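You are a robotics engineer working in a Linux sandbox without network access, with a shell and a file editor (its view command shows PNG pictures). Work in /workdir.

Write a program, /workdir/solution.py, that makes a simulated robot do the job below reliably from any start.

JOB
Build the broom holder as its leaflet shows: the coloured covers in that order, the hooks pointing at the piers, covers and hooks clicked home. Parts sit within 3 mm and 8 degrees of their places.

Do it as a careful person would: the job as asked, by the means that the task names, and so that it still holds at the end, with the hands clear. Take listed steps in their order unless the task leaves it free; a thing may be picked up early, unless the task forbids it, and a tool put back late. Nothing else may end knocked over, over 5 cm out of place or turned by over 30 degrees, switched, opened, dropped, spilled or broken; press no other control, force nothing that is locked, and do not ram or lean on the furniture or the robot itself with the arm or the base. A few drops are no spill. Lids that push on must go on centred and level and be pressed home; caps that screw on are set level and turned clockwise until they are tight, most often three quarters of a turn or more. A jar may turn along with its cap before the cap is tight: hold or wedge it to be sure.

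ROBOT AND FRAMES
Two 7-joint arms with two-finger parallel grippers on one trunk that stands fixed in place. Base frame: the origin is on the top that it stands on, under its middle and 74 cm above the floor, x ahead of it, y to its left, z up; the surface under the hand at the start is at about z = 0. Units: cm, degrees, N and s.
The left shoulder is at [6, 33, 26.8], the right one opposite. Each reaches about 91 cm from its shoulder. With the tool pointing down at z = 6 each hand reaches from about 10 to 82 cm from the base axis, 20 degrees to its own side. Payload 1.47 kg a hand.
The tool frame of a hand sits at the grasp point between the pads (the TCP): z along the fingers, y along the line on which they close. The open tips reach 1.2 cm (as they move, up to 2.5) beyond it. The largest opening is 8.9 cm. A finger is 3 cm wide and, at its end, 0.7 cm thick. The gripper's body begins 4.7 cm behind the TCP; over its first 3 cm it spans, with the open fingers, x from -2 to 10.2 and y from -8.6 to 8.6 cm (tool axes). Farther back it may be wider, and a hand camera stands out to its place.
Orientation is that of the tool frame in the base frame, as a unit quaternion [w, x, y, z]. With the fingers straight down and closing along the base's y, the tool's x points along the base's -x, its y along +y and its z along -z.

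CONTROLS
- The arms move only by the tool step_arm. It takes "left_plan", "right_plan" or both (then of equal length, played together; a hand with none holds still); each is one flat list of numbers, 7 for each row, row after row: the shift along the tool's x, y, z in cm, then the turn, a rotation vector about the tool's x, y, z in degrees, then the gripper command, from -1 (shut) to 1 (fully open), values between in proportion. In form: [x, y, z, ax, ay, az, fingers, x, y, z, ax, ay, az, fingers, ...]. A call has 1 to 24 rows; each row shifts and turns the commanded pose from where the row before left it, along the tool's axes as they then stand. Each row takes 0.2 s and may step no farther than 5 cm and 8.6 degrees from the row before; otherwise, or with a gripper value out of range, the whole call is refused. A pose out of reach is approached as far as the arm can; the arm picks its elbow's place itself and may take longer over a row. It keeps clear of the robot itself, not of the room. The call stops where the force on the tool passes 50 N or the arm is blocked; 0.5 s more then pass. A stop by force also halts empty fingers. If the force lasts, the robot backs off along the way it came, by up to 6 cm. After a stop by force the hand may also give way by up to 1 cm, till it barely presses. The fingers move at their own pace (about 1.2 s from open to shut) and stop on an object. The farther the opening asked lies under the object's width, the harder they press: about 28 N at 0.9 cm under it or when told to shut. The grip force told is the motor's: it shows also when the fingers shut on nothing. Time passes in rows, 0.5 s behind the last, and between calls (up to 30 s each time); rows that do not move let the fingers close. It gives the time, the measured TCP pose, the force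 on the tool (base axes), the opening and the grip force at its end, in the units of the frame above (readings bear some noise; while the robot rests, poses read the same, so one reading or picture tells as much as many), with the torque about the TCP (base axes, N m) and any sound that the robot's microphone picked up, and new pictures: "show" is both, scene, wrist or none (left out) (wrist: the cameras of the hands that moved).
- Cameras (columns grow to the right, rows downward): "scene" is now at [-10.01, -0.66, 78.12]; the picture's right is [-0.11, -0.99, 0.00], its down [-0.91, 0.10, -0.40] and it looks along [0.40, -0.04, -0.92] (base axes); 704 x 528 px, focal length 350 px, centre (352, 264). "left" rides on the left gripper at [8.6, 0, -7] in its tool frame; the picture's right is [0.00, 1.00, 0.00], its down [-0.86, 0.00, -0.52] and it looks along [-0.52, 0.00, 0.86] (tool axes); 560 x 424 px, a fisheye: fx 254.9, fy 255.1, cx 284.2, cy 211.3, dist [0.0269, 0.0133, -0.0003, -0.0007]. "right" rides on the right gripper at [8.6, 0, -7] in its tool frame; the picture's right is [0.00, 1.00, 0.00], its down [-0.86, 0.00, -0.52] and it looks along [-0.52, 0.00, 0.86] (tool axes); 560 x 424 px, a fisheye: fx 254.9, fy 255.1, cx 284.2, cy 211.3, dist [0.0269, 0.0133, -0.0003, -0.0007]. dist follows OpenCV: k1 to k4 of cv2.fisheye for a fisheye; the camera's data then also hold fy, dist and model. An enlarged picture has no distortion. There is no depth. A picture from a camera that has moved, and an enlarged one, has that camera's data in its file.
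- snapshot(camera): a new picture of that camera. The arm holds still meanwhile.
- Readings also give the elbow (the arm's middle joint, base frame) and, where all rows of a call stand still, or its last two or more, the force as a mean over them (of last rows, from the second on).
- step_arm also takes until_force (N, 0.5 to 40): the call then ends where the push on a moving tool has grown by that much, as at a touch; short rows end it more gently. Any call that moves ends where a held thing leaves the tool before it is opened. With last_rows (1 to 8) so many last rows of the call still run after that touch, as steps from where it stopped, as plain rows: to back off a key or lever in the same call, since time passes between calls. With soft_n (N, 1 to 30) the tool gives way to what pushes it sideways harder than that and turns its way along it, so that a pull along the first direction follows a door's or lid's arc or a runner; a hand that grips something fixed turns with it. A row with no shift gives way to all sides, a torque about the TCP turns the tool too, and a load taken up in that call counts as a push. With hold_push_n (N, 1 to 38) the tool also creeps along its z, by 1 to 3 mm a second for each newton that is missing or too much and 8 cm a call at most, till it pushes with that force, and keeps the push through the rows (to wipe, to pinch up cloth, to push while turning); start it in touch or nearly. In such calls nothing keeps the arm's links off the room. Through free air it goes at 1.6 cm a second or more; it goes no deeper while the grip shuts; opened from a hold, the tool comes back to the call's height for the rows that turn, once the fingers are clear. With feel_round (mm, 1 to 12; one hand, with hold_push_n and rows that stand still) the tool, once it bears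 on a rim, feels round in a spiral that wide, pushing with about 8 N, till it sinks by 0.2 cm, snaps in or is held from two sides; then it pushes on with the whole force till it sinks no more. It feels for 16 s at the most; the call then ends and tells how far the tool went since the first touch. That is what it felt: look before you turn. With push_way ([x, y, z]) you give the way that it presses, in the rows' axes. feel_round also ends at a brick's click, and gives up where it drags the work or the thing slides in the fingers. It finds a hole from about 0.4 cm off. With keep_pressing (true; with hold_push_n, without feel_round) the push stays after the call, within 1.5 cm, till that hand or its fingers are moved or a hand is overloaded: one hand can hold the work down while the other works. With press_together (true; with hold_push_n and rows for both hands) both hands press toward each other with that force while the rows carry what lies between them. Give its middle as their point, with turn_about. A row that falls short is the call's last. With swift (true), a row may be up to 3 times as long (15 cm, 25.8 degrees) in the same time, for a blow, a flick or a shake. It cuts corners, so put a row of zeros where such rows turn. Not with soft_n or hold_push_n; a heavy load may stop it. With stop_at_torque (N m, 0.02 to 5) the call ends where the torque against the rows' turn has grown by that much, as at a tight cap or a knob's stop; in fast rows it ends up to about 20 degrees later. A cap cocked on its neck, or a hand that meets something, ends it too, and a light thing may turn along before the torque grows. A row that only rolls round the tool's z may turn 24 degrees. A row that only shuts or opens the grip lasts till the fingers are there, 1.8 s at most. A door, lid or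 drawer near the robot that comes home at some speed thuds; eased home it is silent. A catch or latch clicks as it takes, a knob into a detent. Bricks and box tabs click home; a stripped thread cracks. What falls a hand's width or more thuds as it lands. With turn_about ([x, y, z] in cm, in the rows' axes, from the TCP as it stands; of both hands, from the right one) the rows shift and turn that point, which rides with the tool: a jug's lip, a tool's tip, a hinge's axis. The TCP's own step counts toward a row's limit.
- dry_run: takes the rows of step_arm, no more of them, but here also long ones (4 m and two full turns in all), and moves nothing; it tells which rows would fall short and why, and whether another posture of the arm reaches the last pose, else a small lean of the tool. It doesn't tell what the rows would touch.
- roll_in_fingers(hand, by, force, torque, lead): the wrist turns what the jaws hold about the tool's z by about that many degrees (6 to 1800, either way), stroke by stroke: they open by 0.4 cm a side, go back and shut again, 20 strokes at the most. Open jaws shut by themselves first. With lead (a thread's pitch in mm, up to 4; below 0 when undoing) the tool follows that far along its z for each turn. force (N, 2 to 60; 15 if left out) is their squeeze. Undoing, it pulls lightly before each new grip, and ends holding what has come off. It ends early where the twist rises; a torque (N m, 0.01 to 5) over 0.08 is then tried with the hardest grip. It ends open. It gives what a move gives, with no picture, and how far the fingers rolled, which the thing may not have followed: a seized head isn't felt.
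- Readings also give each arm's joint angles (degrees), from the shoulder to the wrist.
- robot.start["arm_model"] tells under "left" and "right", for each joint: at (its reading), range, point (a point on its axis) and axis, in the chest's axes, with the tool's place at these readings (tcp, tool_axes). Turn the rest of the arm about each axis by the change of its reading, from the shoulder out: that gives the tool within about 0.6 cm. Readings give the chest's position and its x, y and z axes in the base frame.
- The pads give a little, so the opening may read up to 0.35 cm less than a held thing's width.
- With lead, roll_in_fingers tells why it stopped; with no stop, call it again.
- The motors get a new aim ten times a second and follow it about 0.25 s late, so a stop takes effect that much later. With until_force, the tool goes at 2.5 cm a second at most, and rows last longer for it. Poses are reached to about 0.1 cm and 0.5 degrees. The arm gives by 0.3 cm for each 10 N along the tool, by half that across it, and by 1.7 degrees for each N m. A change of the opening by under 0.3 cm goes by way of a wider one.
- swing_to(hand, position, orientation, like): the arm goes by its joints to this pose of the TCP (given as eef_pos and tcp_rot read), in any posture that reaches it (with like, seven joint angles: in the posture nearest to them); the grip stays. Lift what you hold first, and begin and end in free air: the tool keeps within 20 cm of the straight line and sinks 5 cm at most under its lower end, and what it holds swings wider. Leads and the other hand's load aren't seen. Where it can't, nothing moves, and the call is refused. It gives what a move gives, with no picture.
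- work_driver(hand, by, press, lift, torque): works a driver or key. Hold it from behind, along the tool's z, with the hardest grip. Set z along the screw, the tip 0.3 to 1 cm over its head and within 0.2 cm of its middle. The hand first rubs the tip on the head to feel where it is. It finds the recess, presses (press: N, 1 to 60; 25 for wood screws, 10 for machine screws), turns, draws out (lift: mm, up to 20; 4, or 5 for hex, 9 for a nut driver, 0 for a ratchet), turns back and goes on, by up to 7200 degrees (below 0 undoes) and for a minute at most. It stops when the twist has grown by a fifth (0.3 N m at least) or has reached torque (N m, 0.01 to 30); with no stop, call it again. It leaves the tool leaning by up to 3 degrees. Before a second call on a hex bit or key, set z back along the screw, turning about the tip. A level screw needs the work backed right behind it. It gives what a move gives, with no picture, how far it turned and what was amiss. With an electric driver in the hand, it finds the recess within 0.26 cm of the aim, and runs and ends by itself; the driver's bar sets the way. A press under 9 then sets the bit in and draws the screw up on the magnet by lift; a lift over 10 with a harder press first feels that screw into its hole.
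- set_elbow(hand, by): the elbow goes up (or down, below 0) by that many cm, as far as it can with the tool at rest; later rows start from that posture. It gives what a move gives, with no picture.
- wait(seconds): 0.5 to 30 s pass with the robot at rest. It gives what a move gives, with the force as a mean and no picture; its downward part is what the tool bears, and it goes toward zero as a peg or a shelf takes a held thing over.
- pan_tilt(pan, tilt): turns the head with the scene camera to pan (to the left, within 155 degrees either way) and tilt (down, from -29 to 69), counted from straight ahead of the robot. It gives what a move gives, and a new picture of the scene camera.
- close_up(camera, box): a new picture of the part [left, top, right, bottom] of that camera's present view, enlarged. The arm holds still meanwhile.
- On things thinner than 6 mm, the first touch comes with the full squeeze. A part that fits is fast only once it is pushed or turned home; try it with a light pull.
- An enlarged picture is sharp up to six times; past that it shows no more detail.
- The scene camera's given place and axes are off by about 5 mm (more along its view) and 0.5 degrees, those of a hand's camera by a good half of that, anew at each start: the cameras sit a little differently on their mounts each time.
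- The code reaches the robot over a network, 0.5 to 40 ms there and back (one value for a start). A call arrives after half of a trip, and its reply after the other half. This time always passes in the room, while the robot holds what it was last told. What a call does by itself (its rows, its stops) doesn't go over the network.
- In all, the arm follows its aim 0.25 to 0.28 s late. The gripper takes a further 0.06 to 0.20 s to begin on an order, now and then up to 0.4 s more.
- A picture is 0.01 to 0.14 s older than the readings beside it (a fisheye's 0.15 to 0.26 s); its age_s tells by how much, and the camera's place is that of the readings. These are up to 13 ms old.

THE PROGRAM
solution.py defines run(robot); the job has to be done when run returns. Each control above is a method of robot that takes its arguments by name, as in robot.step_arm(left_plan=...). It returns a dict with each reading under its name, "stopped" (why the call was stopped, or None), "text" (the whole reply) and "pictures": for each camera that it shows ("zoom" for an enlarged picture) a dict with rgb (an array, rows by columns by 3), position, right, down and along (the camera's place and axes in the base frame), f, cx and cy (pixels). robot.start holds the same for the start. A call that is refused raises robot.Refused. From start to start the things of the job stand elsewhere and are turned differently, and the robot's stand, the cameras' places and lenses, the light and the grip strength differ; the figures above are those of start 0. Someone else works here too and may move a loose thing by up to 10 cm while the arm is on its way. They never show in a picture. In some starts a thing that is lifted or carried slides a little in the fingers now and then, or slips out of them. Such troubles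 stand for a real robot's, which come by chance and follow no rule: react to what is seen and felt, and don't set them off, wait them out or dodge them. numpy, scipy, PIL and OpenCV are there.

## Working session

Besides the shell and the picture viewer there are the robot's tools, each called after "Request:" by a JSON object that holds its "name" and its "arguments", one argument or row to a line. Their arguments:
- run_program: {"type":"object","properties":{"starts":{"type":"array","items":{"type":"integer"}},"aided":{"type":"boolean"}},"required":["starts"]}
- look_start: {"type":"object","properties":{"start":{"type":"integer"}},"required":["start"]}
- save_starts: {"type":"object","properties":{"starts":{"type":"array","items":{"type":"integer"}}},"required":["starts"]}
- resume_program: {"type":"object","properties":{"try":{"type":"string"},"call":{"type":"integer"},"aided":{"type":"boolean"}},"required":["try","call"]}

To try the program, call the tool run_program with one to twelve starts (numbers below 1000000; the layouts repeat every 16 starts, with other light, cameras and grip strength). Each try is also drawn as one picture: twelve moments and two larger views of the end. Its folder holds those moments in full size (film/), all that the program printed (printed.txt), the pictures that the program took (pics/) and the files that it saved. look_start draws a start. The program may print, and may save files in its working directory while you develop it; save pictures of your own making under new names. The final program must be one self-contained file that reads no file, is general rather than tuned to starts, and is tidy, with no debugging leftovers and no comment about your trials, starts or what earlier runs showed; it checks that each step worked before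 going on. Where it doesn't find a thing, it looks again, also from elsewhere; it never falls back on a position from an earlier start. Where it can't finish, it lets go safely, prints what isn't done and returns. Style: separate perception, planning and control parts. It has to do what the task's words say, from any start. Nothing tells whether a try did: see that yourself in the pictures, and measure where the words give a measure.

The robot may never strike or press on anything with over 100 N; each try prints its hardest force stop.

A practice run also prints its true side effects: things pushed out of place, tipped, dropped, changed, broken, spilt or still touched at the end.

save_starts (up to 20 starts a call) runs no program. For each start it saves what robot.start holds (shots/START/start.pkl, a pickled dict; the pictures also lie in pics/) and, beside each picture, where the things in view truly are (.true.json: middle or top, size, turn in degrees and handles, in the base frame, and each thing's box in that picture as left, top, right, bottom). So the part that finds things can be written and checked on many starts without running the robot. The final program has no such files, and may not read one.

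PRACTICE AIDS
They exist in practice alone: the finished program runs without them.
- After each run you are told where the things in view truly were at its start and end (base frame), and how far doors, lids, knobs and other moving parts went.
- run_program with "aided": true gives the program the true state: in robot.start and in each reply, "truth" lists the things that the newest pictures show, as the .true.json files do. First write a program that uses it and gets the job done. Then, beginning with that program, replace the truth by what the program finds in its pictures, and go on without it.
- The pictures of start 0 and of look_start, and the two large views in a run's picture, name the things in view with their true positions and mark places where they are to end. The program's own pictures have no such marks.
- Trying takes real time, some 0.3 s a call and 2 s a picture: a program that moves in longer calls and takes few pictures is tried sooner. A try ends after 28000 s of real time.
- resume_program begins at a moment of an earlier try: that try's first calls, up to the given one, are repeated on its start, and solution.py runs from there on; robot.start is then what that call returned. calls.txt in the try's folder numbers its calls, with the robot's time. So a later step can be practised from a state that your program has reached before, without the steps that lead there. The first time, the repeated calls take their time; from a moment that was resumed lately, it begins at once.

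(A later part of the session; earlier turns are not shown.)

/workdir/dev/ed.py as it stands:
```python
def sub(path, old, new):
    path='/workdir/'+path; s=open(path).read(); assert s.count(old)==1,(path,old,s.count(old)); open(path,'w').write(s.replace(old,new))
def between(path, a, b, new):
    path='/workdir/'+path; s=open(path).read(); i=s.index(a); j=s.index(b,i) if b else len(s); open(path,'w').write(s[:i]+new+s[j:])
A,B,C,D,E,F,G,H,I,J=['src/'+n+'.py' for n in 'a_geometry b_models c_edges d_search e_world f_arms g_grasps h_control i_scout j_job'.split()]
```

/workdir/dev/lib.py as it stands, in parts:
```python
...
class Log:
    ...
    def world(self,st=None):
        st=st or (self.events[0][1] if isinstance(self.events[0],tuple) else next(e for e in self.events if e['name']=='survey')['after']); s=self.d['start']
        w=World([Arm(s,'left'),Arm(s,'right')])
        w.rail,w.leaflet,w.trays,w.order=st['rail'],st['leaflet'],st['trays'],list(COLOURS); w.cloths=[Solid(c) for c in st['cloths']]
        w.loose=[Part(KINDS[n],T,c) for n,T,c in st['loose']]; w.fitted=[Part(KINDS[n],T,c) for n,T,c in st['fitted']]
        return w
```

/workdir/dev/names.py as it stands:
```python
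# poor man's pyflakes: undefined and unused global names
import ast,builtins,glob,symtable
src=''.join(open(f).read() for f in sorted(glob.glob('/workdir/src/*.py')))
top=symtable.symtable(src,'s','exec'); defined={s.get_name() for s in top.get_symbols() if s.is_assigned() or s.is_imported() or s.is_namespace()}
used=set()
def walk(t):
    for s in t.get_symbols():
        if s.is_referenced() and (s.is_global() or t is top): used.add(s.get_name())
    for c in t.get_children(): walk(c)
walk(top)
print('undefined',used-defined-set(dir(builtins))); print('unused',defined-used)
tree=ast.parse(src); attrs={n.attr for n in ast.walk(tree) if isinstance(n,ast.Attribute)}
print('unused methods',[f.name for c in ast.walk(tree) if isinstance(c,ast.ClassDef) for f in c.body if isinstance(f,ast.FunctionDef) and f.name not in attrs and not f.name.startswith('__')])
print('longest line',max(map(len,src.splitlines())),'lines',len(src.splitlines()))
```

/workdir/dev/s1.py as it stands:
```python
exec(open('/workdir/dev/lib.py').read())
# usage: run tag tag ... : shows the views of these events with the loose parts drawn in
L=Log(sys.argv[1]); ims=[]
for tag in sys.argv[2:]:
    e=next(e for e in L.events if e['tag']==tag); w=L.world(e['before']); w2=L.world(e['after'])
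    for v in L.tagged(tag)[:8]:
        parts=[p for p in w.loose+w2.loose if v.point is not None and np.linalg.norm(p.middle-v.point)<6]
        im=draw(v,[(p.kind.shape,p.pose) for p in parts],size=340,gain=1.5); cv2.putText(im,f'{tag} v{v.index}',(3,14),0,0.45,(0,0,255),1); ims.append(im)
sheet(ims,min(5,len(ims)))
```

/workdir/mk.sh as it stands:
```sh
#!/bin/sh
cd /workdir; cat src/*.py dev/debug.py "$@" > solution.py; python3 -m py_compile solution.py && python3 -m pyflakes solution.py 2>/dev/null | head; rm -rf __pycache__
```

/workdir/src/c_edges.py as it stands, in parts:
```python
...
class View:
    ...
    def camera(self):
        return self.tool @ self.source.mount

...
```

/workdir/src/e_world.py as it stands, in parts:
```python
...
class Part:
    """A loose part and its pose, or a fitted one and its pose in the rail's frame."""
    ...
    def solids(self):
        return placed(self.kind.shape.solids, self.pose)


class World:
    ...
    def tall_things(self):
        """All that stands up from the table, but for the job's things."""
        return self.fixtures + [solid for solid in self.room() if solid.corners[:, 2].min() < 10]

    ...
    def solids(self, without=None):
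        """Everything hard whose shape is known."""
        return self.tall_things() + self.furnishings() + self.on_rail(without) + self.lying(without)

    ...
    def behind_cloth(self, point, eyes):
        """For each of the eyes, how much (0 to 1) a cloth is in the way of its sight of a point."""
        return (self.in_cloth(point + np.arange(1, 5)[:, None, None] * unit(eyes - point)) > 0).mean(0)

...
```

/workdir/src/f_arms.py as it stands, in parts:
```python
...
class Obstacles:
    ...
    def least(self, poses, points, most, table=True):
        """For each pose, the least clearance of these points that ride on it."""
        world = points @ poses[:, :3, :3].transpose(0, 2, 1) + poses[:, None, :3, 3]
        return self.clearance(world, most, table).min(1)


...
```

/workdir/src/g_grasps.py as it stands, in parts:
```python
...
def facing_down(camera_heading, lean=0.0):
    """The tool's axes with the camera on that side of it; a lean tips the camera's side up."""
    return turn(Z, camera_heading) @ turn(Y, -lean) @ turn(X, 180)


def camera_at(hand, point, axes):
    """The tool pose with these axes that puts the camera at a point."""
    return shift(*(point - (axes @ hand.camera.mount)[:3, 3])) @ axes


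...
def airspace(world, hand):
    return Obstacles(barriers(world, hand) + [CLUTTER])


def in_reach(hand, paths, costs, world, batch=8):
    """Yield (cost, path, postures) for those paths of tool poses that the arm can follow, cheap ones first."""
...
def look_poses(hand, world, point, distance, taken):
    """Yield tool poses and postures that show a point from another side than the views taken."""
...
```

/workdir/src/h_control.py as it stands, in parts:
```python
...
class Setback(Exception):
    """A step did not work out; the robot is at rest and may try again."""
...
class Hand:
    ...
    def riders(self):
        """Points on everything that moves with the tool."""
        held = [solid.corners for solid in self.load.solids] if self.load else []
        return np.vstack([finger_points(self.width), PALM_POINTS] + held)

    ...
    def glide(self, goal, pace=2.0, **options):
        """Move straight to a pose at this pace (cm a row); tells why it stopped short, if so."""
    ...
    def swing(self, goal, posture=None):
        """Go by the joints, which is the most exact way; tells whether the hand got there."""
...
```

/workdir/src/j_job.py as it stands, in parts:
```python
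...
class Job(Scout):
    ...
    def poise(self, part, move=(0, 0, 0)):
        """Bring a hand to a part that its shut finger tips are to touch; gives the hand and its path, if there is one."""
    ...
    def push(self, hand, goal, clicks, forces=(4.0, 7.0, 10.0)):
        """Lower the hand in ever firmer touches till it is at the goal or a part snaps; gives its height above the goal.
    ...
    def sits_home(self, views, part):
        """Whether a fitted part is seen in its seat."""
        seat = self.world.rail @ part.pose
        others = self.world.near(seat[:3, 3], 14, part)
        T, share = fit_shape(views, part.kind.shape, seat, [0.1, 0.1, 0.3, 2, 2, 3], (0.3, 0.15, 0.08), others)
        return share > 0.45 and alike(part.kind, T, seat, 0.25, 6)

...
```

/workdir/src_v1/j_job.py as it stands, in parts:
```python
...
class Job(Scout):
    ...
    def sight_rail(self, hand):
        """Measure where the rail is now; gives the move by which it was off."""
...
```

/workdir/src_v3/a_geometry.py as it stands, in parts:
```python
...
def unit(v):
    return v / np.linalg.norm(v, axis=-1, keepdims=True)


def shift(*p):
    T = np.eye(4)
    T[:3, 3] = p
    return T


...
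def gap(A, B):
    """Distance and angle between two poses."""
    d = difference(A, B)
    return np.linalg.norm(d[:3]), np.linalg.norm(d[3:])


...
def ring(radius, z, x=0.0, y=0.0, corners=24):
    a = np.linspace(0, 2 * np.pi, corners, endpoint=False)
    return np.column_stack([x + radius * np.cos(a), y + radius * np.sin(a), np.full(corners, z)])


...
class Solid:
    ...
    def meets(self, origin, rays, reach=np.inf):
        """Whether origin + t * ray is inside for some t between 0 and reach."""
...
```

```bash
cd /workdir && python3 - <<'E'
exec(open('/workdir/dev/ed.py').read())
between(G,'def look_poses','def thickness','''def look_poses(hand, world, point, distance, taken):
    """Yield tool poses and postures that show a point from another side than the views taken, from afar if need be."""
    axes = np.array([facing_down(h, lean) for lean in (-15, 0, 15, 30, 45, 60) for h in range(0, 360, 15)])
    sight = (axes @ hand.camera.mount)[:, :3, :3] @ unit(np.array([0, -0.12, 1]))
    slant = np.degrees(np.arccos(-sight[:, 2]))
    costs = ((slant - 33) / 30) ** 2 + 0.004 * np.array([gap(T, hand.tool)[1] for T in axes])
    for view in taken:
        apart = np.degrees(np.arccos(np.clip(sight @ unit(point - view.camera[:3, 3]), -1, 1)))
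        costs += 4 * np.maximum(0, 1 - apart / 60) ** 2
    costs += 0.5 * sum(solid.meets(point, -sight, distance) for solid in world.solids())
    costs += 2.0 * world.behind_cloth(point, point - sight)
    for solid, aside in itertools.product(world.tall_things(), ring(2.0, 0, corners=4)):
        costs += 1.0 * solid.meets(point + aside, -sight, distance)
    further = np.array([0.0, 5.0, 11.0])
    poses = np.array([camera_at(hand, point - (distance + extra) * ray, T) for extra in further for ray, T in zip(sight, axes)])
    costs = (costs + 0.15 * further[:, None]).ravel() + 0.5 * np.maximum(0, hand.arm.foot[0] - poses[:, 0, 3])
    costs[airspace(world, hand).least(poses, hand.riders(), 3.0) < 2.0] = np.inf
    for _, (pose,), (posture,) in in_reach(hand, poses[:, None], costs, world):
        yield pose, posture


''')
between(J,'    def check_fit','    def unclicked','''    def unseat(self, part):
        """Take it that a fitted part lies somewhere near its seat."""
        self.world.fitted.remove(part)
        self.mislaid.append(Part(part.kind, self.world.rail @ part.pose, part.colour))

    def check_fit(self, hand, part, views):
        """See a part in its seat; if these views do not show it there, it has to be looked for."""
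        if not self.sits_home(views, part):
            self.unseat(part)
            self.sight_rail(hand)
            raise Setback(f'the {part.name} is not seen in its seat')

    def press(self, part):
        """Press a fitted part down with the shut finger tips, and feel that it is as low as it should be."""
        self.presses[part] += 1
        hand, path = self.poise(Part(part.kind, self.world.rail @ part.pose))
        if hand:
            back, at, _ = self.sight_rail(hand) @ path
            above = self.push(hand, shift(0, 0, -0.1) @ at, True, (4.0, 8.0, 12.0)) if hand.swing(shift(0, 0, 1.5) @ at) else 0
            hand.glide(back)
            if above > 0.5:
                self.unseat(part)
                raise Setback(f'the {part.name} stands too high')

''')
E
sed -n '/def between/,/^$/p' dev/ed.py; grep -n "def check_fit" -B22 -A26 src/j_job.py | head -70; sed -i '/^hand=h; world/,$d' dev/k6.py; timeout 300 python3 dev/k6.py
```

```text
def between(path, a, b, new):
    path='/workdir/'+path; s=open(path).read(); i=s.index(a); j=s.index(b,i) if b else len(s); open(path,'w').write(s[:i]+new+s[j:])
A,B,C,D,E,F,G,H,I,J=['src/'+n+'.py' for n in 'a_geometry b_models c_edges d_search e_world f_arms g_grasps h_control i_scout j_job'.split()]
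194-            if not alike(kind, held, part.pose, 0.8, 10):
195-                raise Setback(f'the {part.name} slid in the fingers')
196-        else:
197-            self.tries_left = 0
198-            raise Setback(f'the {part.name} did not go in')
199-        self.let_go(hand, seat_site(world, part))
200-        part.pose = min(world.seats_for(kind, part.colour), key=lambda seat: misfit(kind, world.rail @ seat, pose)[0])
201-        world.fitted.append(part)
202-        self.check_fit(hand, part, [hand.view(carry(world.rail, part.middle), 4.5)])
203-
204-    def sits_home(self, views, part):
205-        """Whether a fitted part is seen in its seat."""
206-        seat = self.world.rail @ part.pose
207-        others = self.world.near(seat[:3, 3], 14, part)
208-        T, share = fit_shape(views, part.kind.shape, seat, [0.1, 0.1, 0.3, 2, 2, 3], (0.3, 0.15, 0.08), others)
209-        return share > 0.45 and alike(part.kind, T, seat, 0.25, 6)
210-
211-    def unseat(self, part):
212-        """Take it that a fitted part lies somewhere near its seat."""
213-        self.world.fitted.remove(part)
214-        self.mislaid.append(Part(part.kind, self.world.rail @ part.pose, part.colour))
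215-
216:    def check_fit(self, hand, part, views):
217-        """See a part in its seat; if these views do not show it there, it has to be looked for."""
218-        if not self.sits_home(views, part):
219-            self.unseat(part)
220-            self.sight_rail(hand)
221-            raise Setback(f'the {part.name} is not seen in its seat')
222-
223-    def press(self, part):
224-        """Press a fitted part down with the shut finger tips, and feel that it is as low as it should be."""
225-        self.presses[part] += 1
226-        hand, path = self.poise(Part(part.kind, self.world.rail @ part.pose))
227-        if hand:
228-            back, at, _ = self.sight_rail(hand) @ path
229-            above = self.push(hand, shift(0, 0, -0.1) @ at, True, (4.0, 8.0, 12.0)) if hand.swing(shift(0, 0, 1.5) @ at) else 0
230-            hand.glide(back)
231-            if above > 0.5:
232-                self.unseat(part)
233-                raise Setback(f'the {part.name} stands too high')
234-
235-    def unclicked(self):
236-        """The covers and hooks that may not have snapped home, the likeliest first."""
237-        parts = [part for part in self.world.fitted[::-1] if part.kind.clicks]
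238-        return sorted(parts, key=self.presses.__getitem__) if self.link.clicks < len(parts) else []
239-
240-    # ---- the order of the work
241-
242-    def fetch(self, kind):
right dict_keys(['name', 'tag', 'before', 'call', 'load', 'hands', 'fits', 'after'])
[ 20.9 -30.7  17.4] [ 30.4 -27.8  21.3] 15 [ 11. -54.   0. 165.  -1.  84.  -4.]
[ 21.1 -32.2  17.4] [ 30.9 -31.9  21.3] 15 [  2. -54.  -0. 165.   1.  84.   2.]
[ 20.4 -29.2  17.4] [ 28.7 -24.   21.3] 15 [ 19. -55.   0. 166.  -3.  84. -10.]
[ 20.8 -33.8  17.4] [ 30.4 -36.1  21.3] 15 [ -6. -55.  -0. 166.   2.  84.   8.]
[ 19.4 -27.9  17.4] [ 26.2 -20.7  21.3] 15 [ 28. -58.   0. 167.  -4.  85. -16.]
[ 20.1 -35.2  17.4] [ 28.8 -39.9  21.3] 15 [-15. -57.  -0. 166.   4.  85.  14.]
[ 24.6 -29.7  22. ] [ 34.  -26.8  25.9] 15 [ 11. -45.   0. 153.  -1.  87.  -4.]
[ 24.9 -32.2  22. ] [ 34.7 -31.9  25.9] 15 [  2. -45.  -0. 153.   0.  87.   2.]
[ 23.7 -27.2  22. ] [ 32.  -22.1  25.9] 15 [ 21. -46.   0. 154.  -2.  87.  -9.]
[ 24.5 -34.8  22. ] [ 34.1 -37.   25.9] 15 [ -8. -46.  -0. 154.   2.  87.   7.]
```

```bash
cd /workdir && ./mk.sh && python3 dev/names.py
```

```text
undefined set()
unused {'SOCKET_Y', 'PIER_Y', 'run'}
unused methods []
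longest line 133 lines 2324
```

Request:
{"name": "run_program", "arguments": {
  "starts": [235,233,234],
  "aided": true
}}

```text
start 235: the program ran to its end; ended at 1884 s after 1106 calls; force stops 0; side effects: none; picture: runs/029_start235/film.png
truly, at the start (base frame, cm): holder rail middle [32.8, -4.0, 3.5], turned -90.0 degrees; steel axle middle [23.3, 35.1, 2.9], turned -90.0 degrees; rubber roller middle [14.3, 12.4, 1.4], turned -127.0 degrees; steel axle middle [23.3, 30.7, 2.9], turned -90.0 degrees; rubber roller middle [32.7, 34.9, 1.8], turned -89.0 degrees; steel axle middle [23.3, 26.3, 2.9], turned -90.0 degrees; rubber roller middle [25.7, 40.9, 1.4], turned 89.0 degrees; steel axle middle [23.3, 21.9, 2.9], turned -90.0 degrees; rubber roller middle [43.5, -4.2, 1.4], turned 177.0 degrees; red cover middle [43.1, -40.9, 1.0], turned 86.0 degrees; yellow cover middle [39.4, -32.3, 1.0], turned 111.0 degrees; green cover middle [35.3, -40.7, 1.0], turned -90.0 degrees; blue cover middle [32.4, -29.1, 1.0], turned -1.0 degrees; cloth hook middle [21.5, -20.6, 2.3], turned -18.0 degrees; cloth hook middle [15.0, -32.2, 0.7], turned 19.0 degrees; cloth hook middle [20.2, -40.6, 2.7], turned -68.0 degrees
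truly, at the end (base frame, cm): holder rail middle [33.0, -4.1, 3.5], turned -90.0 degrees; rubber roller middle [34.5, -17.1, 4.6], turned 42.0 degrees; rubber roller middle [34.5, -1.2, 4.6], turned -78.0 degrees; rubber roller middle [34.4, 6.9, 4.6], turned 102.0 degrees; rubber roller middle [34.5, -9.1, 4.6], turned 147.0 degrees; red cover middle [34.4, 5.4, 6.6], turned 90.0 degrees; yellow cover middle [34.4, -2.6, 6.6], turned 90.0 degrees; green cover middle [34.4, -10.6, 6.6], turned -90.0 degrees; blue cover middle [34.5, -18.6, 6.6], turned 90.0 degrees; cloth hook middle [30.4, 11.9, 4.4], turned -90.0 degrees; cloth hook middle [14.5, -30.2, 0.7], turned 62.0 degrees; cloth hook middle [30.4, -4.1, 4.4], turned -90.0 degrees; cloth hook middle [30.4, 3.9, 4.4], turned -90.0 degrees; cloth hook middle [30.4, -12.1, 4.4], turned -90.0 degrees; yellow cloth middle [26.9, -60.1, 1.9], its own corners [[36.5, -67.5, 0.1], [32.1, -58.1, 0.1], [15.5, -51.1, 0.1], [29.4, -59.8, 4.7]], 27% lying open; green duster middle [24.8, 50.4, 1.3], its own corners [[20.2, 44.4, 0.6], [21.5, 45.2, 1.3], [18.9, 46.9, 0.7], [24.5, 43.7, 1.3]], 29% lying open
Trying again: the roller slipped out of the fingers.
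Trying again: the roller slipped out of the fingers.
Trying again: the hook was not where it had been.
Trying again: the hook lay too tight to be gripped.
Trying again: the hook lay too tight to be gripped.
Trying again: the hook lay too tight to be gripped.
Trying again: the hook lay too tight to be gripped.
Trying again: the hook lay too tight to be gripped.
Trying again: the hook lay too tight to be gripped.
Trying again: the hook lay too tight to be gripped.
Trying again: the hook lay too tight to be gripped.
Not done: 1 of the hooks are not fitted.

start 233: the program ran to its end; ended at 1107 s after 682 calls; force stops 0; side effects: none; picture: runs/029_start233/film.png
truly, at the start (base frame, cm): holder rail middle [33.9, 6.3, 3.5], turned -81.0 degrees; steel axle middle [23.4, 46.9, 2.9], turned -91.0 degrees; rubber roller middle [20.9, 14.6, 1.4], turned 164.0 degrees; steel axle middle [23.3, 42.5, 2.9], turned -91.0 degrees; rubber roller middle [5.8, 22.8, 1.4], turned 125.0 degrees; steel axle middle [23.2, 38.1, 2.9], turned -91.0 degrees; rubber roller middle [22.1, 23.3, 1.4], turned -90.0 degrees; steel axle middle [23.1, 33.7, 2.9], turned -91.0 degrees; rubber roller middle [37.3, 45.6, 1.8], turned 71.0 degrees; red cover middle [42.3, -30.7, 1.0], turned -90.0 degrees; yellow cover middle [43.4, -19.2, 1.0], turned 12.0 degrees; green cover middle [35.3, -30.7, 1.0], turned -90.0 degrees; blue cover middle [32.5, -23.5, 1.0], turned -145.0 degrees; cloth hook middle [20.6, -20.0, 2.7], turned -124.0 degrees; cloth hook middle [15.7, -26.8, 0.7], turned 47.0 degrees; cloth hook middle [24.5, -39.8, 2.3], turned 64.0 degrees
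truly, at the end (base frame, cm): holder rail middle [33.9, 6.1, 3.5], turned -82.0 degrees; steel axle middle [33.6, 17.2, 4.5], turned 148.0 degrees; rubber roller middle [36.0, 1.3, 4.6], turned -97.0 degrees; rubber roller middle [37.2, -6.6, 4.6], turned 84.0 degrees; steel axle middle [34.8, 9.3, 4.5], turned -112.0 degrees; rubber roller middle [34.8, 9.4, 4.6], turned 88.0 degrees; steel axle middle [36.0, 1.3, 4.5], turned -154.0 degrees; rubber roller middle [33.6, 17.3, 4.6], turned 28.0 degrees; red cover middle [33.9, 15.7, 6.6], turned -82.0 degrees; yellow cover middle [35.0, 7.8, 6.6], turned 98.0 degrees; green cover middle [36.2, -0.1, 6.6], turned -82.0 degrees; blue cover middle [37.4, -8.0, 6.6], turned -82.0 degrees; cloth hook middle [30.1, 13.6, 4.4], turned -82.0 degrees; cloth hook middle [33.6, -10.1, 4.4], turned -81.0 degrees; cloth hook middle [31.2, 5.7, 4.4], turned -82.0 degrees; cloth hook middle [32.4, -2.2, 4.4], turned -82.0 degrees
Trying again: the yellow cover lay too tight to be gripped.
Trying again: the hook slid in the fingers.
Trying again: the hook was not gripped.

start 234: the program ran to its end; ended at 832 s after 525 calls; force stops 0; side effects: none; picture: runs/029_start234/film.png
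truly, at the start (base frame, cm): holder rail middle [32.2, 0.1, 3.5], turned 19.0 degrees; steel axle middle [30.4, 41.6, 2.9], turned -91.0 degrees; rubber roller middle [22.9, 16.1, 1.4], turned -91.0 degrees; steel axle middle [30.4, 37.2, 2.9], turned -91.0 degrees; rubber roller middle [47.6, 17.9, 1.4], turned 138.0 degrees; steel axle middle [30.3, 32.8, 2.9], turned -91.0 degrees; rubber roller middle [50.4, 28.4, 1.8], turned -100.0 degrees; steel axle middle [30.3, 28.4, 2.9], turned -91.0 degrees; rubber roller middle [17.2, 28.8, 1.4], turned -64.0 degrees; red cover middle [46.8, -34.2, 1.0], turned 48.0 degrees; yellow cover middle [47.1, -14.8, 0.6], turned -167.0 degrees; green cover middle [40.3, -35.7, 1.0], turned -90.0 degrees; blue cover middle [40.3, -27.3, 1.0], turned -90.0 degrees; cloth hook middle [31.1, -14.6, 2.3], turned -168.0 degrees; cloth hook middle [17.9, -21.9, 2.3], turned 74.0 degrees; cloth hook middle [19.3, -27.4, 2.3], turned -105.0 degrees
truly, at the end (base frame, cm): holder rail middle [32.2, 0.2, 3.5], turned 19.0 degrees; steel axle middle [44.0, 5.8, 4.5], turned -90.0 degrees; rubber roller middle [21.4, -2.0, 4.6], turned -155.0 degrees; steel axle middle [36.5, 3.2, 4.5], turned -91.0 degrees; rubber roller middle [28.8, 0.6, 4.6], turned 113.0 degrees; steel axle middle [28.9, 0.6, 4.5], turned -92.0 degrees; rubber roller middle [44.0, 5.8, 4.6], turned -82.0 degrees; steel axle middle [21.3, -2.0, 4.5], turned -93.0 degrees; rubber roller middle [36.5, 3.2, 4.6], turned -28.0 degrees; red cover middle [22.7, -1.5, 6.6], turned 19.0 degrees; yellow cover middle [30.3, 1.0, 6.6], turned -161.0 degrees; green cover middle [37.9, 3.6, 6.6], turned 19.0 degrees; blue cover middle [45.4, 6.2, 6.6], turned 19.0 degrees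; cloth hook middle [48.2, 2.9, 4.4], turned 19.0 degrees; cloth hook middle [40.6, 0.3, 4.4], turned 19.0 degrees; cloth hook middle [17.9, -7.5, 4.4], turned 19.0 degrees
```

```bash
cd /workdir; grep -v "touch step_arm\|confirm#\|pick#" runs/029_start235/trace.txt | cut -c1-190 | sed -n '/drag#/,$p' | grep -v "sight_rail#\|press#\|approach#.*-> $" | head -70; grep -n "slipped" -B6 -A6 runs/029_start235/trace.txt | cut -c1-170 | head -70
```

```text
[1264 c569 v129]  drag#205 hook@[ 15.  -32.2   0.7] [0.  7.5 0. ]
[1265 c569 v129]  drag#206 hook@[ 15.  -32.2   0.7] [1.04 3.86 0.  ]
[1286 c579 v130]   drag#206 SETBACK the hook lay too tight to be gripped [0.82]
[1286 c579 v130]  fetch#201 SETBACK the hook lay too tight to be gripped [0.82]
[1286 c579 v130] look_for#208 hook@[ 16.  -28.2   0.7]
[1309 c591 v134]  inspect#209 [ 16.01 -28.25   0.74] black -> hook@[ 15.3 -32.1   0.8][0.26] best 0.81
[1309 c591 v134] fetch#210 hook
[1312 c591 v134]  drag#214 hook@[ 15.3 -32.1   0.8] [0.  5.5 0. ]
[1332 c599 v135]   drag#214 SETBACK the hook lay too tight to be gripped [0.82]
[1332 c599 v135]  fetch#210 SETBACK the hook lay too tight to be gripped [0.82]
[1332 c599 v135] look_for#216 hook@[ 15.2 -26.5   0.8]
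[1339 c605 v137]    no travel right [  6.17 -21.58  13.76]
[1341 c606 v137]    no travel right [  6.17 -21.58  13.76]
[1351 c612 v139]  inspect#217 [ 15.23 -26.53   0.76] black -> [] best 0.43
[1351 c612 v139] survey#218 
[1449 c663 v155]  inspect#219 [ 14.25 -30.75   1.79] black -> hook@[ 14.9 -31.3   0.7][0.26] best 0.80
[1449 c663 v155] survey#218 -> rail [33.05 -4.09 -0.  ] -89.9 ['red', 'yellow', 'green', 'blue'] {'axle': 0, 'roller': 0, 'cover': 0, 'hook': 1}
[1449 c663 v155] fetch#220 hook
[1453 c663 v155]  drag#224 hook@[ 14.9 -31.3   0.7] [-2.07  7.73  0.  ]
[1477 c672 v156]   drag#224 SETBACK the hook lay too tight to be gripped [0.78]
[1477 c672 v156]  fetch#220 SETBACK the hook lay too tight to be gripped [0.78]
[1477 c672 v156] look_for#226 hook@[ 12.9 -23.6   0.7]
[1493 c684 v160]  inspect#227 [ 12.86 -23.57   0.74] black -> [] best 0.00
[1493 c684 v160] survey#228 
[1585 c735 v176]  inspect#229 [ 14.5  -30.5    1.76] black -> hook@[ 14.7 -30.8   0.8][0.25] best 0.67
[1585 c735 v176] survey#228 -> rail [33.01 -4.12 -0.  ] -89.9 ['red', 'yellow', 'green', 'blue'] {'axle': 0, 'roller': 0, 'cover': 0, 'hook': 1}
[1585 c735 v176] fetch#230 hook
[1588 c735 v176]  drag#234 hook@[ 14.7 -30.8   0.8] [-2.07  7.73  0.  ]
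[1608 c744 v177]   drag#234 SETBACK the hook lay too tight to be gripped [0.82]
[1608 c744 v177]  fetch#230 SETBACK the hook lay too tight to be gripped [0.82]
[1608 c744 v177] look_for#236 hook@[ 12.7 -22.9   0.8]
[1624 c756 v181]  inspect#237 [ 12.71 -22.95   0.78] black -> [] best 0.00
[1624 c756 v181] survey#238 
[1715 c807 v197]  inspect#239 [ 14.   -30.25   1.86] black -> hook@[ 14.6 -30.5   0.8][0.25] best 0.76
[1715 c807 v197] survey#238 -> rail [33.02 -4.11 -0.  ] -90.0 ['red', 'yellow', 'green', 'blue'] {'axle': 0, 'roller': 0, 'cover': 0, 'hook': 1}
[1715 c807 v197] fetch#240 hook
[1719 c807 v197]  drag#244 hook@[ 14.6 -30.5   0.8] [-1.94  7.24  0.  ]
[1739 c816 v198]   drag#244 SETBACK the hook lay too tight to be gripped [0.85]
[1739 c816 v198]  fetch#240 SETBACK the hook lay too tight to be gripped [0.85]
[1739 c816 v198] look_for#246 hook@[ 12.7 -23.3   0.8]
[1756 c828 v202]  inspect#247 [ 12.73 -23.28   0.77] black -> [] best 0.00
[1756 c828 v202] survey#248 
[1846 c880 v218]  inspect#249 [ 14.   -30.25   1.91] black -> hook@[ 14.5 -30.4   0.7][0.26] best 0.75
[1846 c880 v218] survey#248 -> rail [33.01 -4.11 -0.  ] -89.9 ['red', 'yellow', 'green', 'blue'] {'axle': 0, 'roller': 0, 'cover': 0, 'hook': 1}
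[1846 c880 v218] fetch#250 hook
[1850 c880 v218]  drag#254 hook@[ 14.5 -30.4   0.7] [-1.94  7.24  0.  ]
[1871 c889 v219]   drag#254 SETBACK the hook lay too tight to be gripped [0.83]
[1871 c889 v219]  fetch#250 SETBACK the hook lay too tight to be gripped [0.83]
[1871 c889 v219] look_for#256 hook@[ 12.6 -23.1   0.7]
[1889 c901 v223]  inspect#257 [ 12.6  -23.09   0.73] black -> [] best 0.00
[1889 c901 v223] survey#258 
[1985 c953 v239]  inspect#259 [ 14.   -30.     1.85] black -> hook@[ 14.5 -30.4   0.8][0.25] best 0.76
[1985 c953 v239] survey#258 -> rail [33.1  -4.09 -0.  ] -90.0 ['red', 'yellow', 'green', 'blue'] {'axle': 0, 'roller': 0, 'cover': 0, 'hook': 1}
[1985 c953 v239] fetch#260 hook
[1990 c953 v239]  drag#264 hook@[ 14.5 -30.4   0.8] [-1.94  7.24  0.  ]
[2013 c962 v240]   drag#264 SETBACK the hook lay too tight to be gripped [0.84]
[2013 c962 v240]  fetch#260 SETBACK the hook lay too tight to be gripped [0.84]
[2013 c962 v240] look_for#266 hook@[ 12.6 -23.1   0.8]
[2032 c974 v244]  inspect#267 [ 12.6  -23.15   0.75] black -> [] best 0.00
[2032 c974 v244] survey#268 
[2132 c1026 v260]  inspect#269 [ 14.25 -30.25   1.84] black -> hook@[ 14.4 -30.3   0.8][0.26] best 0.75
[2132 c1026 v260] survey#268 -> rail [32.99 -4.11 -0.  ] -89.9 ['red', 'yellow', 'green', 'blue'] {'axle': 0, 'roller': 0, 'cover': 0, 'hook': 1}
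[2132 c1026 v260] fetch#270 hook
[2137 c1026 v260]  drag#274 hook@[ 14.4 -30.3   0.8] [-1.94  7.24  0.  ]
[2161 c1035 v261]   drag#274 SETBACK the hook lay too tight to be gripped [0.8]
[2161 c1035 v261]  fetch#270 SETBACK the hook lay too tight to be gripped [0.8]
[2161 c1035 v261] look_for#276 hook@[ 12.5 -23.    0.8]
[2178 c1047 v265]  inspect#277 [ 12.51 -22.97   0.76] black -> [] best 0.00
[2178 c1047 v265] survey#278 
[2282 c1099 v281]  inspect#279 [ 14.   -30.     1.77] black -> hook@[ 14.5 -30.2   0.7][0.27] best 0.78
81-[ 649 c265 v66]  sits_home#68  roller@[-3.   1.4  4.6] -> True d[ 0.06 -0.07  0.01 -1.06  0.16  0.11] share 0.92
82-[ 649 c265 v66] fetch#69 roller
83-[ 654 c268 v66]  approach#70 roller@[14.3 12.4  1.4]  -> left grip(w3.4 c0.65) at[14.62 12.08  2.91] tilt15
84-[ 654 c268 v66]  pick#71 roller@[14.3 12.4  1.4] left grip(w3.4 c0.65) at[14.62 12.08  2.91] tilt15
85-[ 657 c270 v67]   confirm#72 left roller@[14.3 12.4  1.4] -> d[ 0.03 -0.02 -0.03] share 0.95
86-[ 666 c273 v67]       STOPPED stopped in row 20 (left hand): the held thing left the tool; the commanded pose is now the measured one step_arm 25.0 [14.6  12.14 12.03]
87:[ 668 c274 v67]   pick#71 SETBACK the roller slipped out of the fingers [0.95]
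88:[ 668 c274 v67]  fetch#69 SETBACK the roller slipped out of the fingers [0.95]
89-[ 668 c274 v67] look_for#73 roller@[14.3 12.4  2.5]
90-[ 685 c286 v71]  inspect#74 [14.31 12.38  2.5 ] black -> roller@[13.8 11.4  1.4][1.0] best 0.90
91-[ 685 c286 v71] fetch#75 roller
92-[ 691 c289 v71]  approach#76 roller@[13.8 11.4  1.4]  -> left grip(w3.4 c0.65) at[14.05 11.13  2.91] tilt15
93-[ 691 c289 v71]  pick#77 roller@[13.8 11.4  1.4] left grip(w3.4 c0.65) at[14.05 11.13  2.91] tilt15
94-[ 693 c291 v72]   confirm#78 left roller@[13.8 11.4  1.4] -> d[-0.   -0.01  0.43] share 0.94
95-[ 701 c294 v72]       heard: thud
96:[ 702 c295 v72]   pick#77 SETBACK the roller slipped out of the fingers [0.94]
97:[ 702 c295 v72]  fetch#75 SETBACK the roller slipped out of the fingers [0.94]
98-[ 702 c295 v72] look_for#79 roller@[13.7 11.6  2.5]
99-[ 703 c296 v72]      STOPPED stopped (left hand): the held thing left the tool; the commanded pose is now the measured one swing_to None [14.01 11.25 12.71] F [0.0, 0.
100-[ 724 c310 v76]  inspect#80 [13.72 11.58  2.5 ] black -> roller@[13.8 11.4  1.4][1.0] best 0.89
101-[ 724 c310 v76] fetch#81 roller
102-[ 727 c313 v76]  approach#82 roller@[13.8 11.4  1.4]  -> left grip(w3.4 c0.65) at[14.2  11.28  2.9 ] tilt15
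103-[ 727 c313 v76]  pick#83 roller@[13.8 11.4  1.4] left grip(w3.4 c0.65) at[14.2  11.28  2.9 ] tilt15
```

```bash
cd /workdir && cat dev/k4.py; cat src/b_models.py | sed -n 1,160p; python3 dev/s1.py 029_start235 inspect1 confirm207 inspect209
```

```text
exec(open('/workdir/dev/q1.py').read().split("if __name__")[0])
def hands_of(L):
    hands=[FakeHand(L.d['start'],n) for n in ('right','left')]
    for h in hands: h.camera=type('C',(),dict(mount=L.d['hands'][h.name]['mount']))
    return hands
def report(w,hands,part,n=2):
    print(part.name,part.middle,part.pose[:3,2])
    for name,site in (('seat',seat_site(w,part)),('up',resting_site(w,hands,part,part.kind.rests[:1])),('other',resting_site(w,hands,part,part.kind.rests[1:]))):
        t=time.time(); k=0
        for h,g,path,q in itertools.islice(plan_picks(hands,part.kind,lying_site(w,part),site),n):
            print('  ',name,h.name,g.width,round(g.cost,2),path[1][:3,3],'r %.1f'%np.linalg.norm(path[1][:2,3]-hands[0].arm.foot[:2]),path[1][:3,2],q[1].round()); k+=1
        print('  ',name,round(time.time()-t,1))
        if k: break
if __name__=='__main__':
  for run in ('024_start235','024_start236','020_start233','020_start234'):
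    L=Log(run); w=L.world(); hands=hands_of(L)
    for part in w.loose:
        if part.kind is HOOKS and np.linalg.norm(part.middle-hands[0].arm.foot)<15: report(w,hands,part)
# --------------------------------------------------------------------------
# Models: the kit, what stands round it, and the gripper
# --------------------------------------------------------------------------

class Shape:
    """Convex solids, the contrast of their outline (None: unused) and outlines marked on their faces."""

    def __init__(self, solids, contrast, marks=()):
        self.solids, self.contrast, self.marks = solids, contrast, list(marks)
        self.corners = np.vstack([solid.corners for solid in solids])
        self.middle = (self.corners.min(0) + self.corners.max(0)) / 2


# The rail's x runs from the pier that has no stud to the far end, its y from the sockets to the piers.
PLATE_HALF, PLATE_Z, PIER_Z, PIN_Z = (17.5, 4.2), 3.2, 6.0, 6.9
PIER_XS, PIER_Y, SOCKET_Y = (-16.0, -8.0, 0.0, 8.0, 16.0), 1.4, -3.0
AXLE_XS = tuple(x - 3.0 for x in PIER_XS[1:])
RAIL = Shape(
    [block((-19.5, 19.5), (-4.8, 4.8), (0, 1.8)), block((-17.5, 17.5), (-4.2, 4.2), (1.8, PLATE_Z))]
    + [block((x - 0.75, x + 0.75), (PIER_Y - 1.9, PIER_Y + 1.9), (PLATE_Z, PIER_Z)) for x in PIER_XS]
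    + [drum(0.4, PIER_Z, PIN_Z, x, PIER_Y, corners=8) for x in PIER_XS[1:]],
    None,
    [(rectangle(*PLATE_HALF, PLATE_Z), Z, -1)]
    + [(rectangle(0.52, 0.52, PLATE_Z, x, SOCKET_Y), Z, 1) for x in PIER_XS]
    + [(ring(0.415, PLATE_Z, x, PIER_Y), Z, 1) for x in AXLE_XS])

# Each part's origin is the middle of its underside as it is fitted; a hook's nose points along y.
AXLE = Shape([drum(0.4, 0, 4.9, bevel=0.12)], 0, [(ring(0.28, 4.9), Z, 0), (ring(0.28, 0), -Z, 0)])
ROLLER = Shape([drum(1.7, 0, 2.72, bevel=0.1, corners=32)], 1,
               [(ring(0.44, 2.6), Z, 1), (ring(0.44, 0.12), -Z, 1)])
COVER = Shape([block((-2.38, 2.38), (-1.88, 1.88), (0, 1.1), 0.03)], 0,
              [(ring(0.47, z, x), side, 1) for x in (-1.5, 1.5) for z, side in ((1.1, Z), (0.0, -Z))])
COVER_TOP = rectangle(2.38, 1.88, 1.1)
COLOURS = ('red', 'yellow', 'green', 'blue')
HOOK_COLLAR = block((-0.8, 0.8), (-0.8, 0.8), (1.1, 1.43), 0.08)
HOOK = Shape([Solid(np.vstack([rectangle(0.39, 0.39, 0), rectangle(0.5, 0.5, 0.14), rectangle(0.5, 0.5, 1.1)])),
              HOOK_COLLAR,
              block((-0.56, 0.56), (-0.4, 0.4), (1.35, 4.3), 0.09),
              block((-0.56, 0.56), (-0.4, 1.48), (3.78, 4.5), 0.09)], 1)


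@dataclass(eq=False)
class Kind:
    """What all parts of one sort have in common."""

    name: str
    shape: Shape
    symmetries: np.ndarray  # the poses that map the part onto itself
    pinches: tuple  # the axes along which fingers may close on it
    rests: tuple  # the turns in which it may be put down, each with a cost
    seats: list  # where it goes, in the rail's frame
    entry: float  # how far above its seat it first meets the rail
    clicks: bool


def symmetries(shape, spins):
    flip = shift(*shape.middle) @ turn(X, 180) @ shift(*-shape.middle)
    return np.array([turn(Z, 360 * k / spins) @ end for end in (np.eye(4), flip) for k in range(spins)])


UPRIGHT = np.eye(4)
AXLES = Kind('axle', AXLE, symmetries(AXLE, 18), (Y, Z), ((turn(X, 90), 0),),
             [shift(x, PIER_Y, 2.0) for x in AXLE_XS], 1.2, False)
ROLLERS = Kind('roller', ROLLER, symmetries(ROLLER, 18), (Y,), ((UPRIGHT, 0),),
               [shift(x, PIER_Y, PLATE_Z) for x in AXLE_XS], PIN_Z - PLATE_Z, False)
COVERS = Kind('cover', COVER, symmetries(COVER, 2), (Y, X), ((UPRIGHT, 0),),
              [shift(x + 1.5, PIER_Y, PIER_Z) for x in AXLE_XS], PIN_Z - PIER_Z, True)
HOOKS = Kind('hook', HOOK, np.array([UPRIGHT]), (X, -X, Y, -Y, Z, -Z),
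             ((turn(X, 3), 0), (turn(X, 98), 1.0), (turn(X, -75), 1.2), (turn(Y, 94), 2.0), (turn(Y, -94), 2.0)),
             [shift(x, SOCKET_Y, 2.1) for x in PIER_XS], 1.1, True)
STEPS = (AXLES, ROLLERS, COVERS, HOOKS)

# By the material that a search goes for: the tint by which it shows from near, and the kinds made of it.
MATERIALS = {'black': ('dark', (HOOKS, ROLLERS)), **{colour: (colour, (COVERS,)) for colour in COLOURS},
             'steel': ('steel', (AXLES,))}

CLOTH_COLOURS, CLOTH_Z = ('red', 'yellow', 'green'), 5.0
TRAY_HALF, TRAY_FLOOR, TRAY_RIM = np.array([13.96, 9.96]), 0.4, 1.4
RACK_X, RACK_AXLE_YS = -9.5, (-6.6, -2.2, 2.2, 6.6)


def tray_shape(racks, hole):
    """A tray with racks, each given by its x, its height and the y of its holes."""
    x, y = TRAY_HALF
    solids = [block((-x, x), (-y, y), (0, TRAY_FLOOR))]
    for s in (-1, 1):
        solids += [block((s * (x - 0.3), s * x), (-y, y), (0, TRAY_RIM)),
                   block((-x, x), (s * (y - 0.3), s * y), (0, TRAY_RIM))]
        solids += [block((s * (x - 0.65), s * x), (t * (y - 0.65), t * y), (0, TRAY_RIM)) for t in (-1, 1)]
    marks = [(rectangle(x - 0.15, y - 0.15, TRAY_RIM), Z, 1)]
    for x, z, ys in racks:
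        solids.append(block((x - 1.1, x + 1.1), (ys[0] - 1.1, ys[-1] + 1.1), (0, z)))
        marks += [(rectangle(1.1, ys[-1] + 1.1, z, x), Z, -1)] + [(rectangle(hole, hole, z, x, y), Z, 1) for y in ys if hole]
    return Shape(solids, None, marks)


AXLE_TRAY = tray_shape([(RACK_X, 1.8, RACK_AXLE_YS)], 0)
HOOK_TRAY = tray_shape([(-10.0, 1.6, (-5, 0, 5)), (-4.5, 1.6, (-2.5, 2.5))], 0.55)
TRAYS = (AXLE_TRAY, HOOK_TRAY)

# The leaflet's origin is the middle of its lower edge; it leans back along x.  SHEET has x to the reader's right.
SHEET, SHEET_SIZE = turn(Y, 30) @ frame(-Y, Z, -X, (0, 21, 0)), np.array([42.0, 29.7])
SHEET_CORNERS = carry(SHEET, rectangle(*SHEET_SIZE / 2, 0, *SHEET_SIZE / 2))
LEAFLET = Shape([Solid(np.vstack([SHEET_CORNERS, SHEET_CORNERS[2:] * [1.1, 1, 0]]))], None,
                [(SHEET_CORNERS, SHEET[:3, 2], 0)])

# Kept clear of, in the leaflet's frame: the walls behind and beside the table, and the shelf above it.
ROOM = [block((17, 60), (-150, 150), (0, 120)), block((-120, 60), (-150, -86), (0, 120)),
        block((-4, 60), (-150, 150), (64, 120))]
HEAD_STAND = [drum(6.0, 0, 8.5, corners=12), block((-13, 8), (-3, 3), (8, 12)), block((-9, 2.5), (-4, 4), (12, 75))]


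def finger_tip(width):
    """How far the finger tips reach beyond the TCP at this opening."""
    return np.sqrt(5.5 ** 2 - (width / 2 - 0.9) ** 2) - 2.99


@functools.lru_cache(maxsize=None)
def finger_solids(width):
    tip, inner = finger_tip(width), width / 2
    outer = max(5.5, inner + 4.2)
    solids = []
    for s in (-1, 1):
        link = ((inner + 0.3, 3.7), (inner + 1.7, 3.7), (outer, 6.5), (outer, 8.0), (inner + 0.3, 8.0))
        solids += [block((-1.5, 1.5), (s * inner, s * (inner + 0.7)), (tip - 4.2, tip)),
                   block((-0.9, 0.9), (s * (inner + 0.5), s * (inner + 1.4)), (tip - 4.6, tip - 1.1)),
                   Solid([[x, s * y, tip - back] for x in (-1.2, 1.2) for y, back in link])]
    return solids


PALM = [Solid(np.vstack([rectangle(2.0, 5.2, -4.7), rectangle(3.3, 5.2, -9.0), rectangle(3.8, 4.4, -14.5)])),
        block((-5.6, -2.5), (-1.5, 1.5), (-11.7, -7.7)),
        block((-1.3, 1.3), (-1.3, 1.3), (-2.5, 0.1)).at(shift(8.6, 0, -7) @ turn(Y, -31.2)),
        Solid([[x, y, z - dz] for x, z in ((3, -11.0), (8.6, -7.8)) for y in (-1, 1) for dz in (0, 1.2)])]


def skin(solid, spacing):
    """Points spread over a solid's surface."""
    points = [solid.corners]
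    for a, b, c in solid.corners[ConvexHull(solid.corners).simplices]:
        n = int(np.ceil(max(np.linalg.norm(b - a), np.linalg.norm(c - a), np.linalg.norm(c - b)) / spacing))
        points.append([a + (b - a) * i / n + (c - a) * j / n for i in range(n + 1) for j in range(n + 1 - i)])
    points = np.vstack(points)
    return points[np.unique(np.round(points / spacing), axis=0, return_index=True)[1]]


@functools.lru_cache(maxsize=None)
def finger_points(width):
    """Points on the fingers, closest together at the tips."""
    fine, coarse = (np.vstack([skin(solid, spacing) for solid in finger_solids(width)]) for spacing in (0.45, 1.1))
    return np.vstack([fine[fine[:, 2] > finger_tip(width) - 1.6], coarse])


PALM_POINTS = np.vstack([skin(solid, 1.6) for solid in PALM])
```

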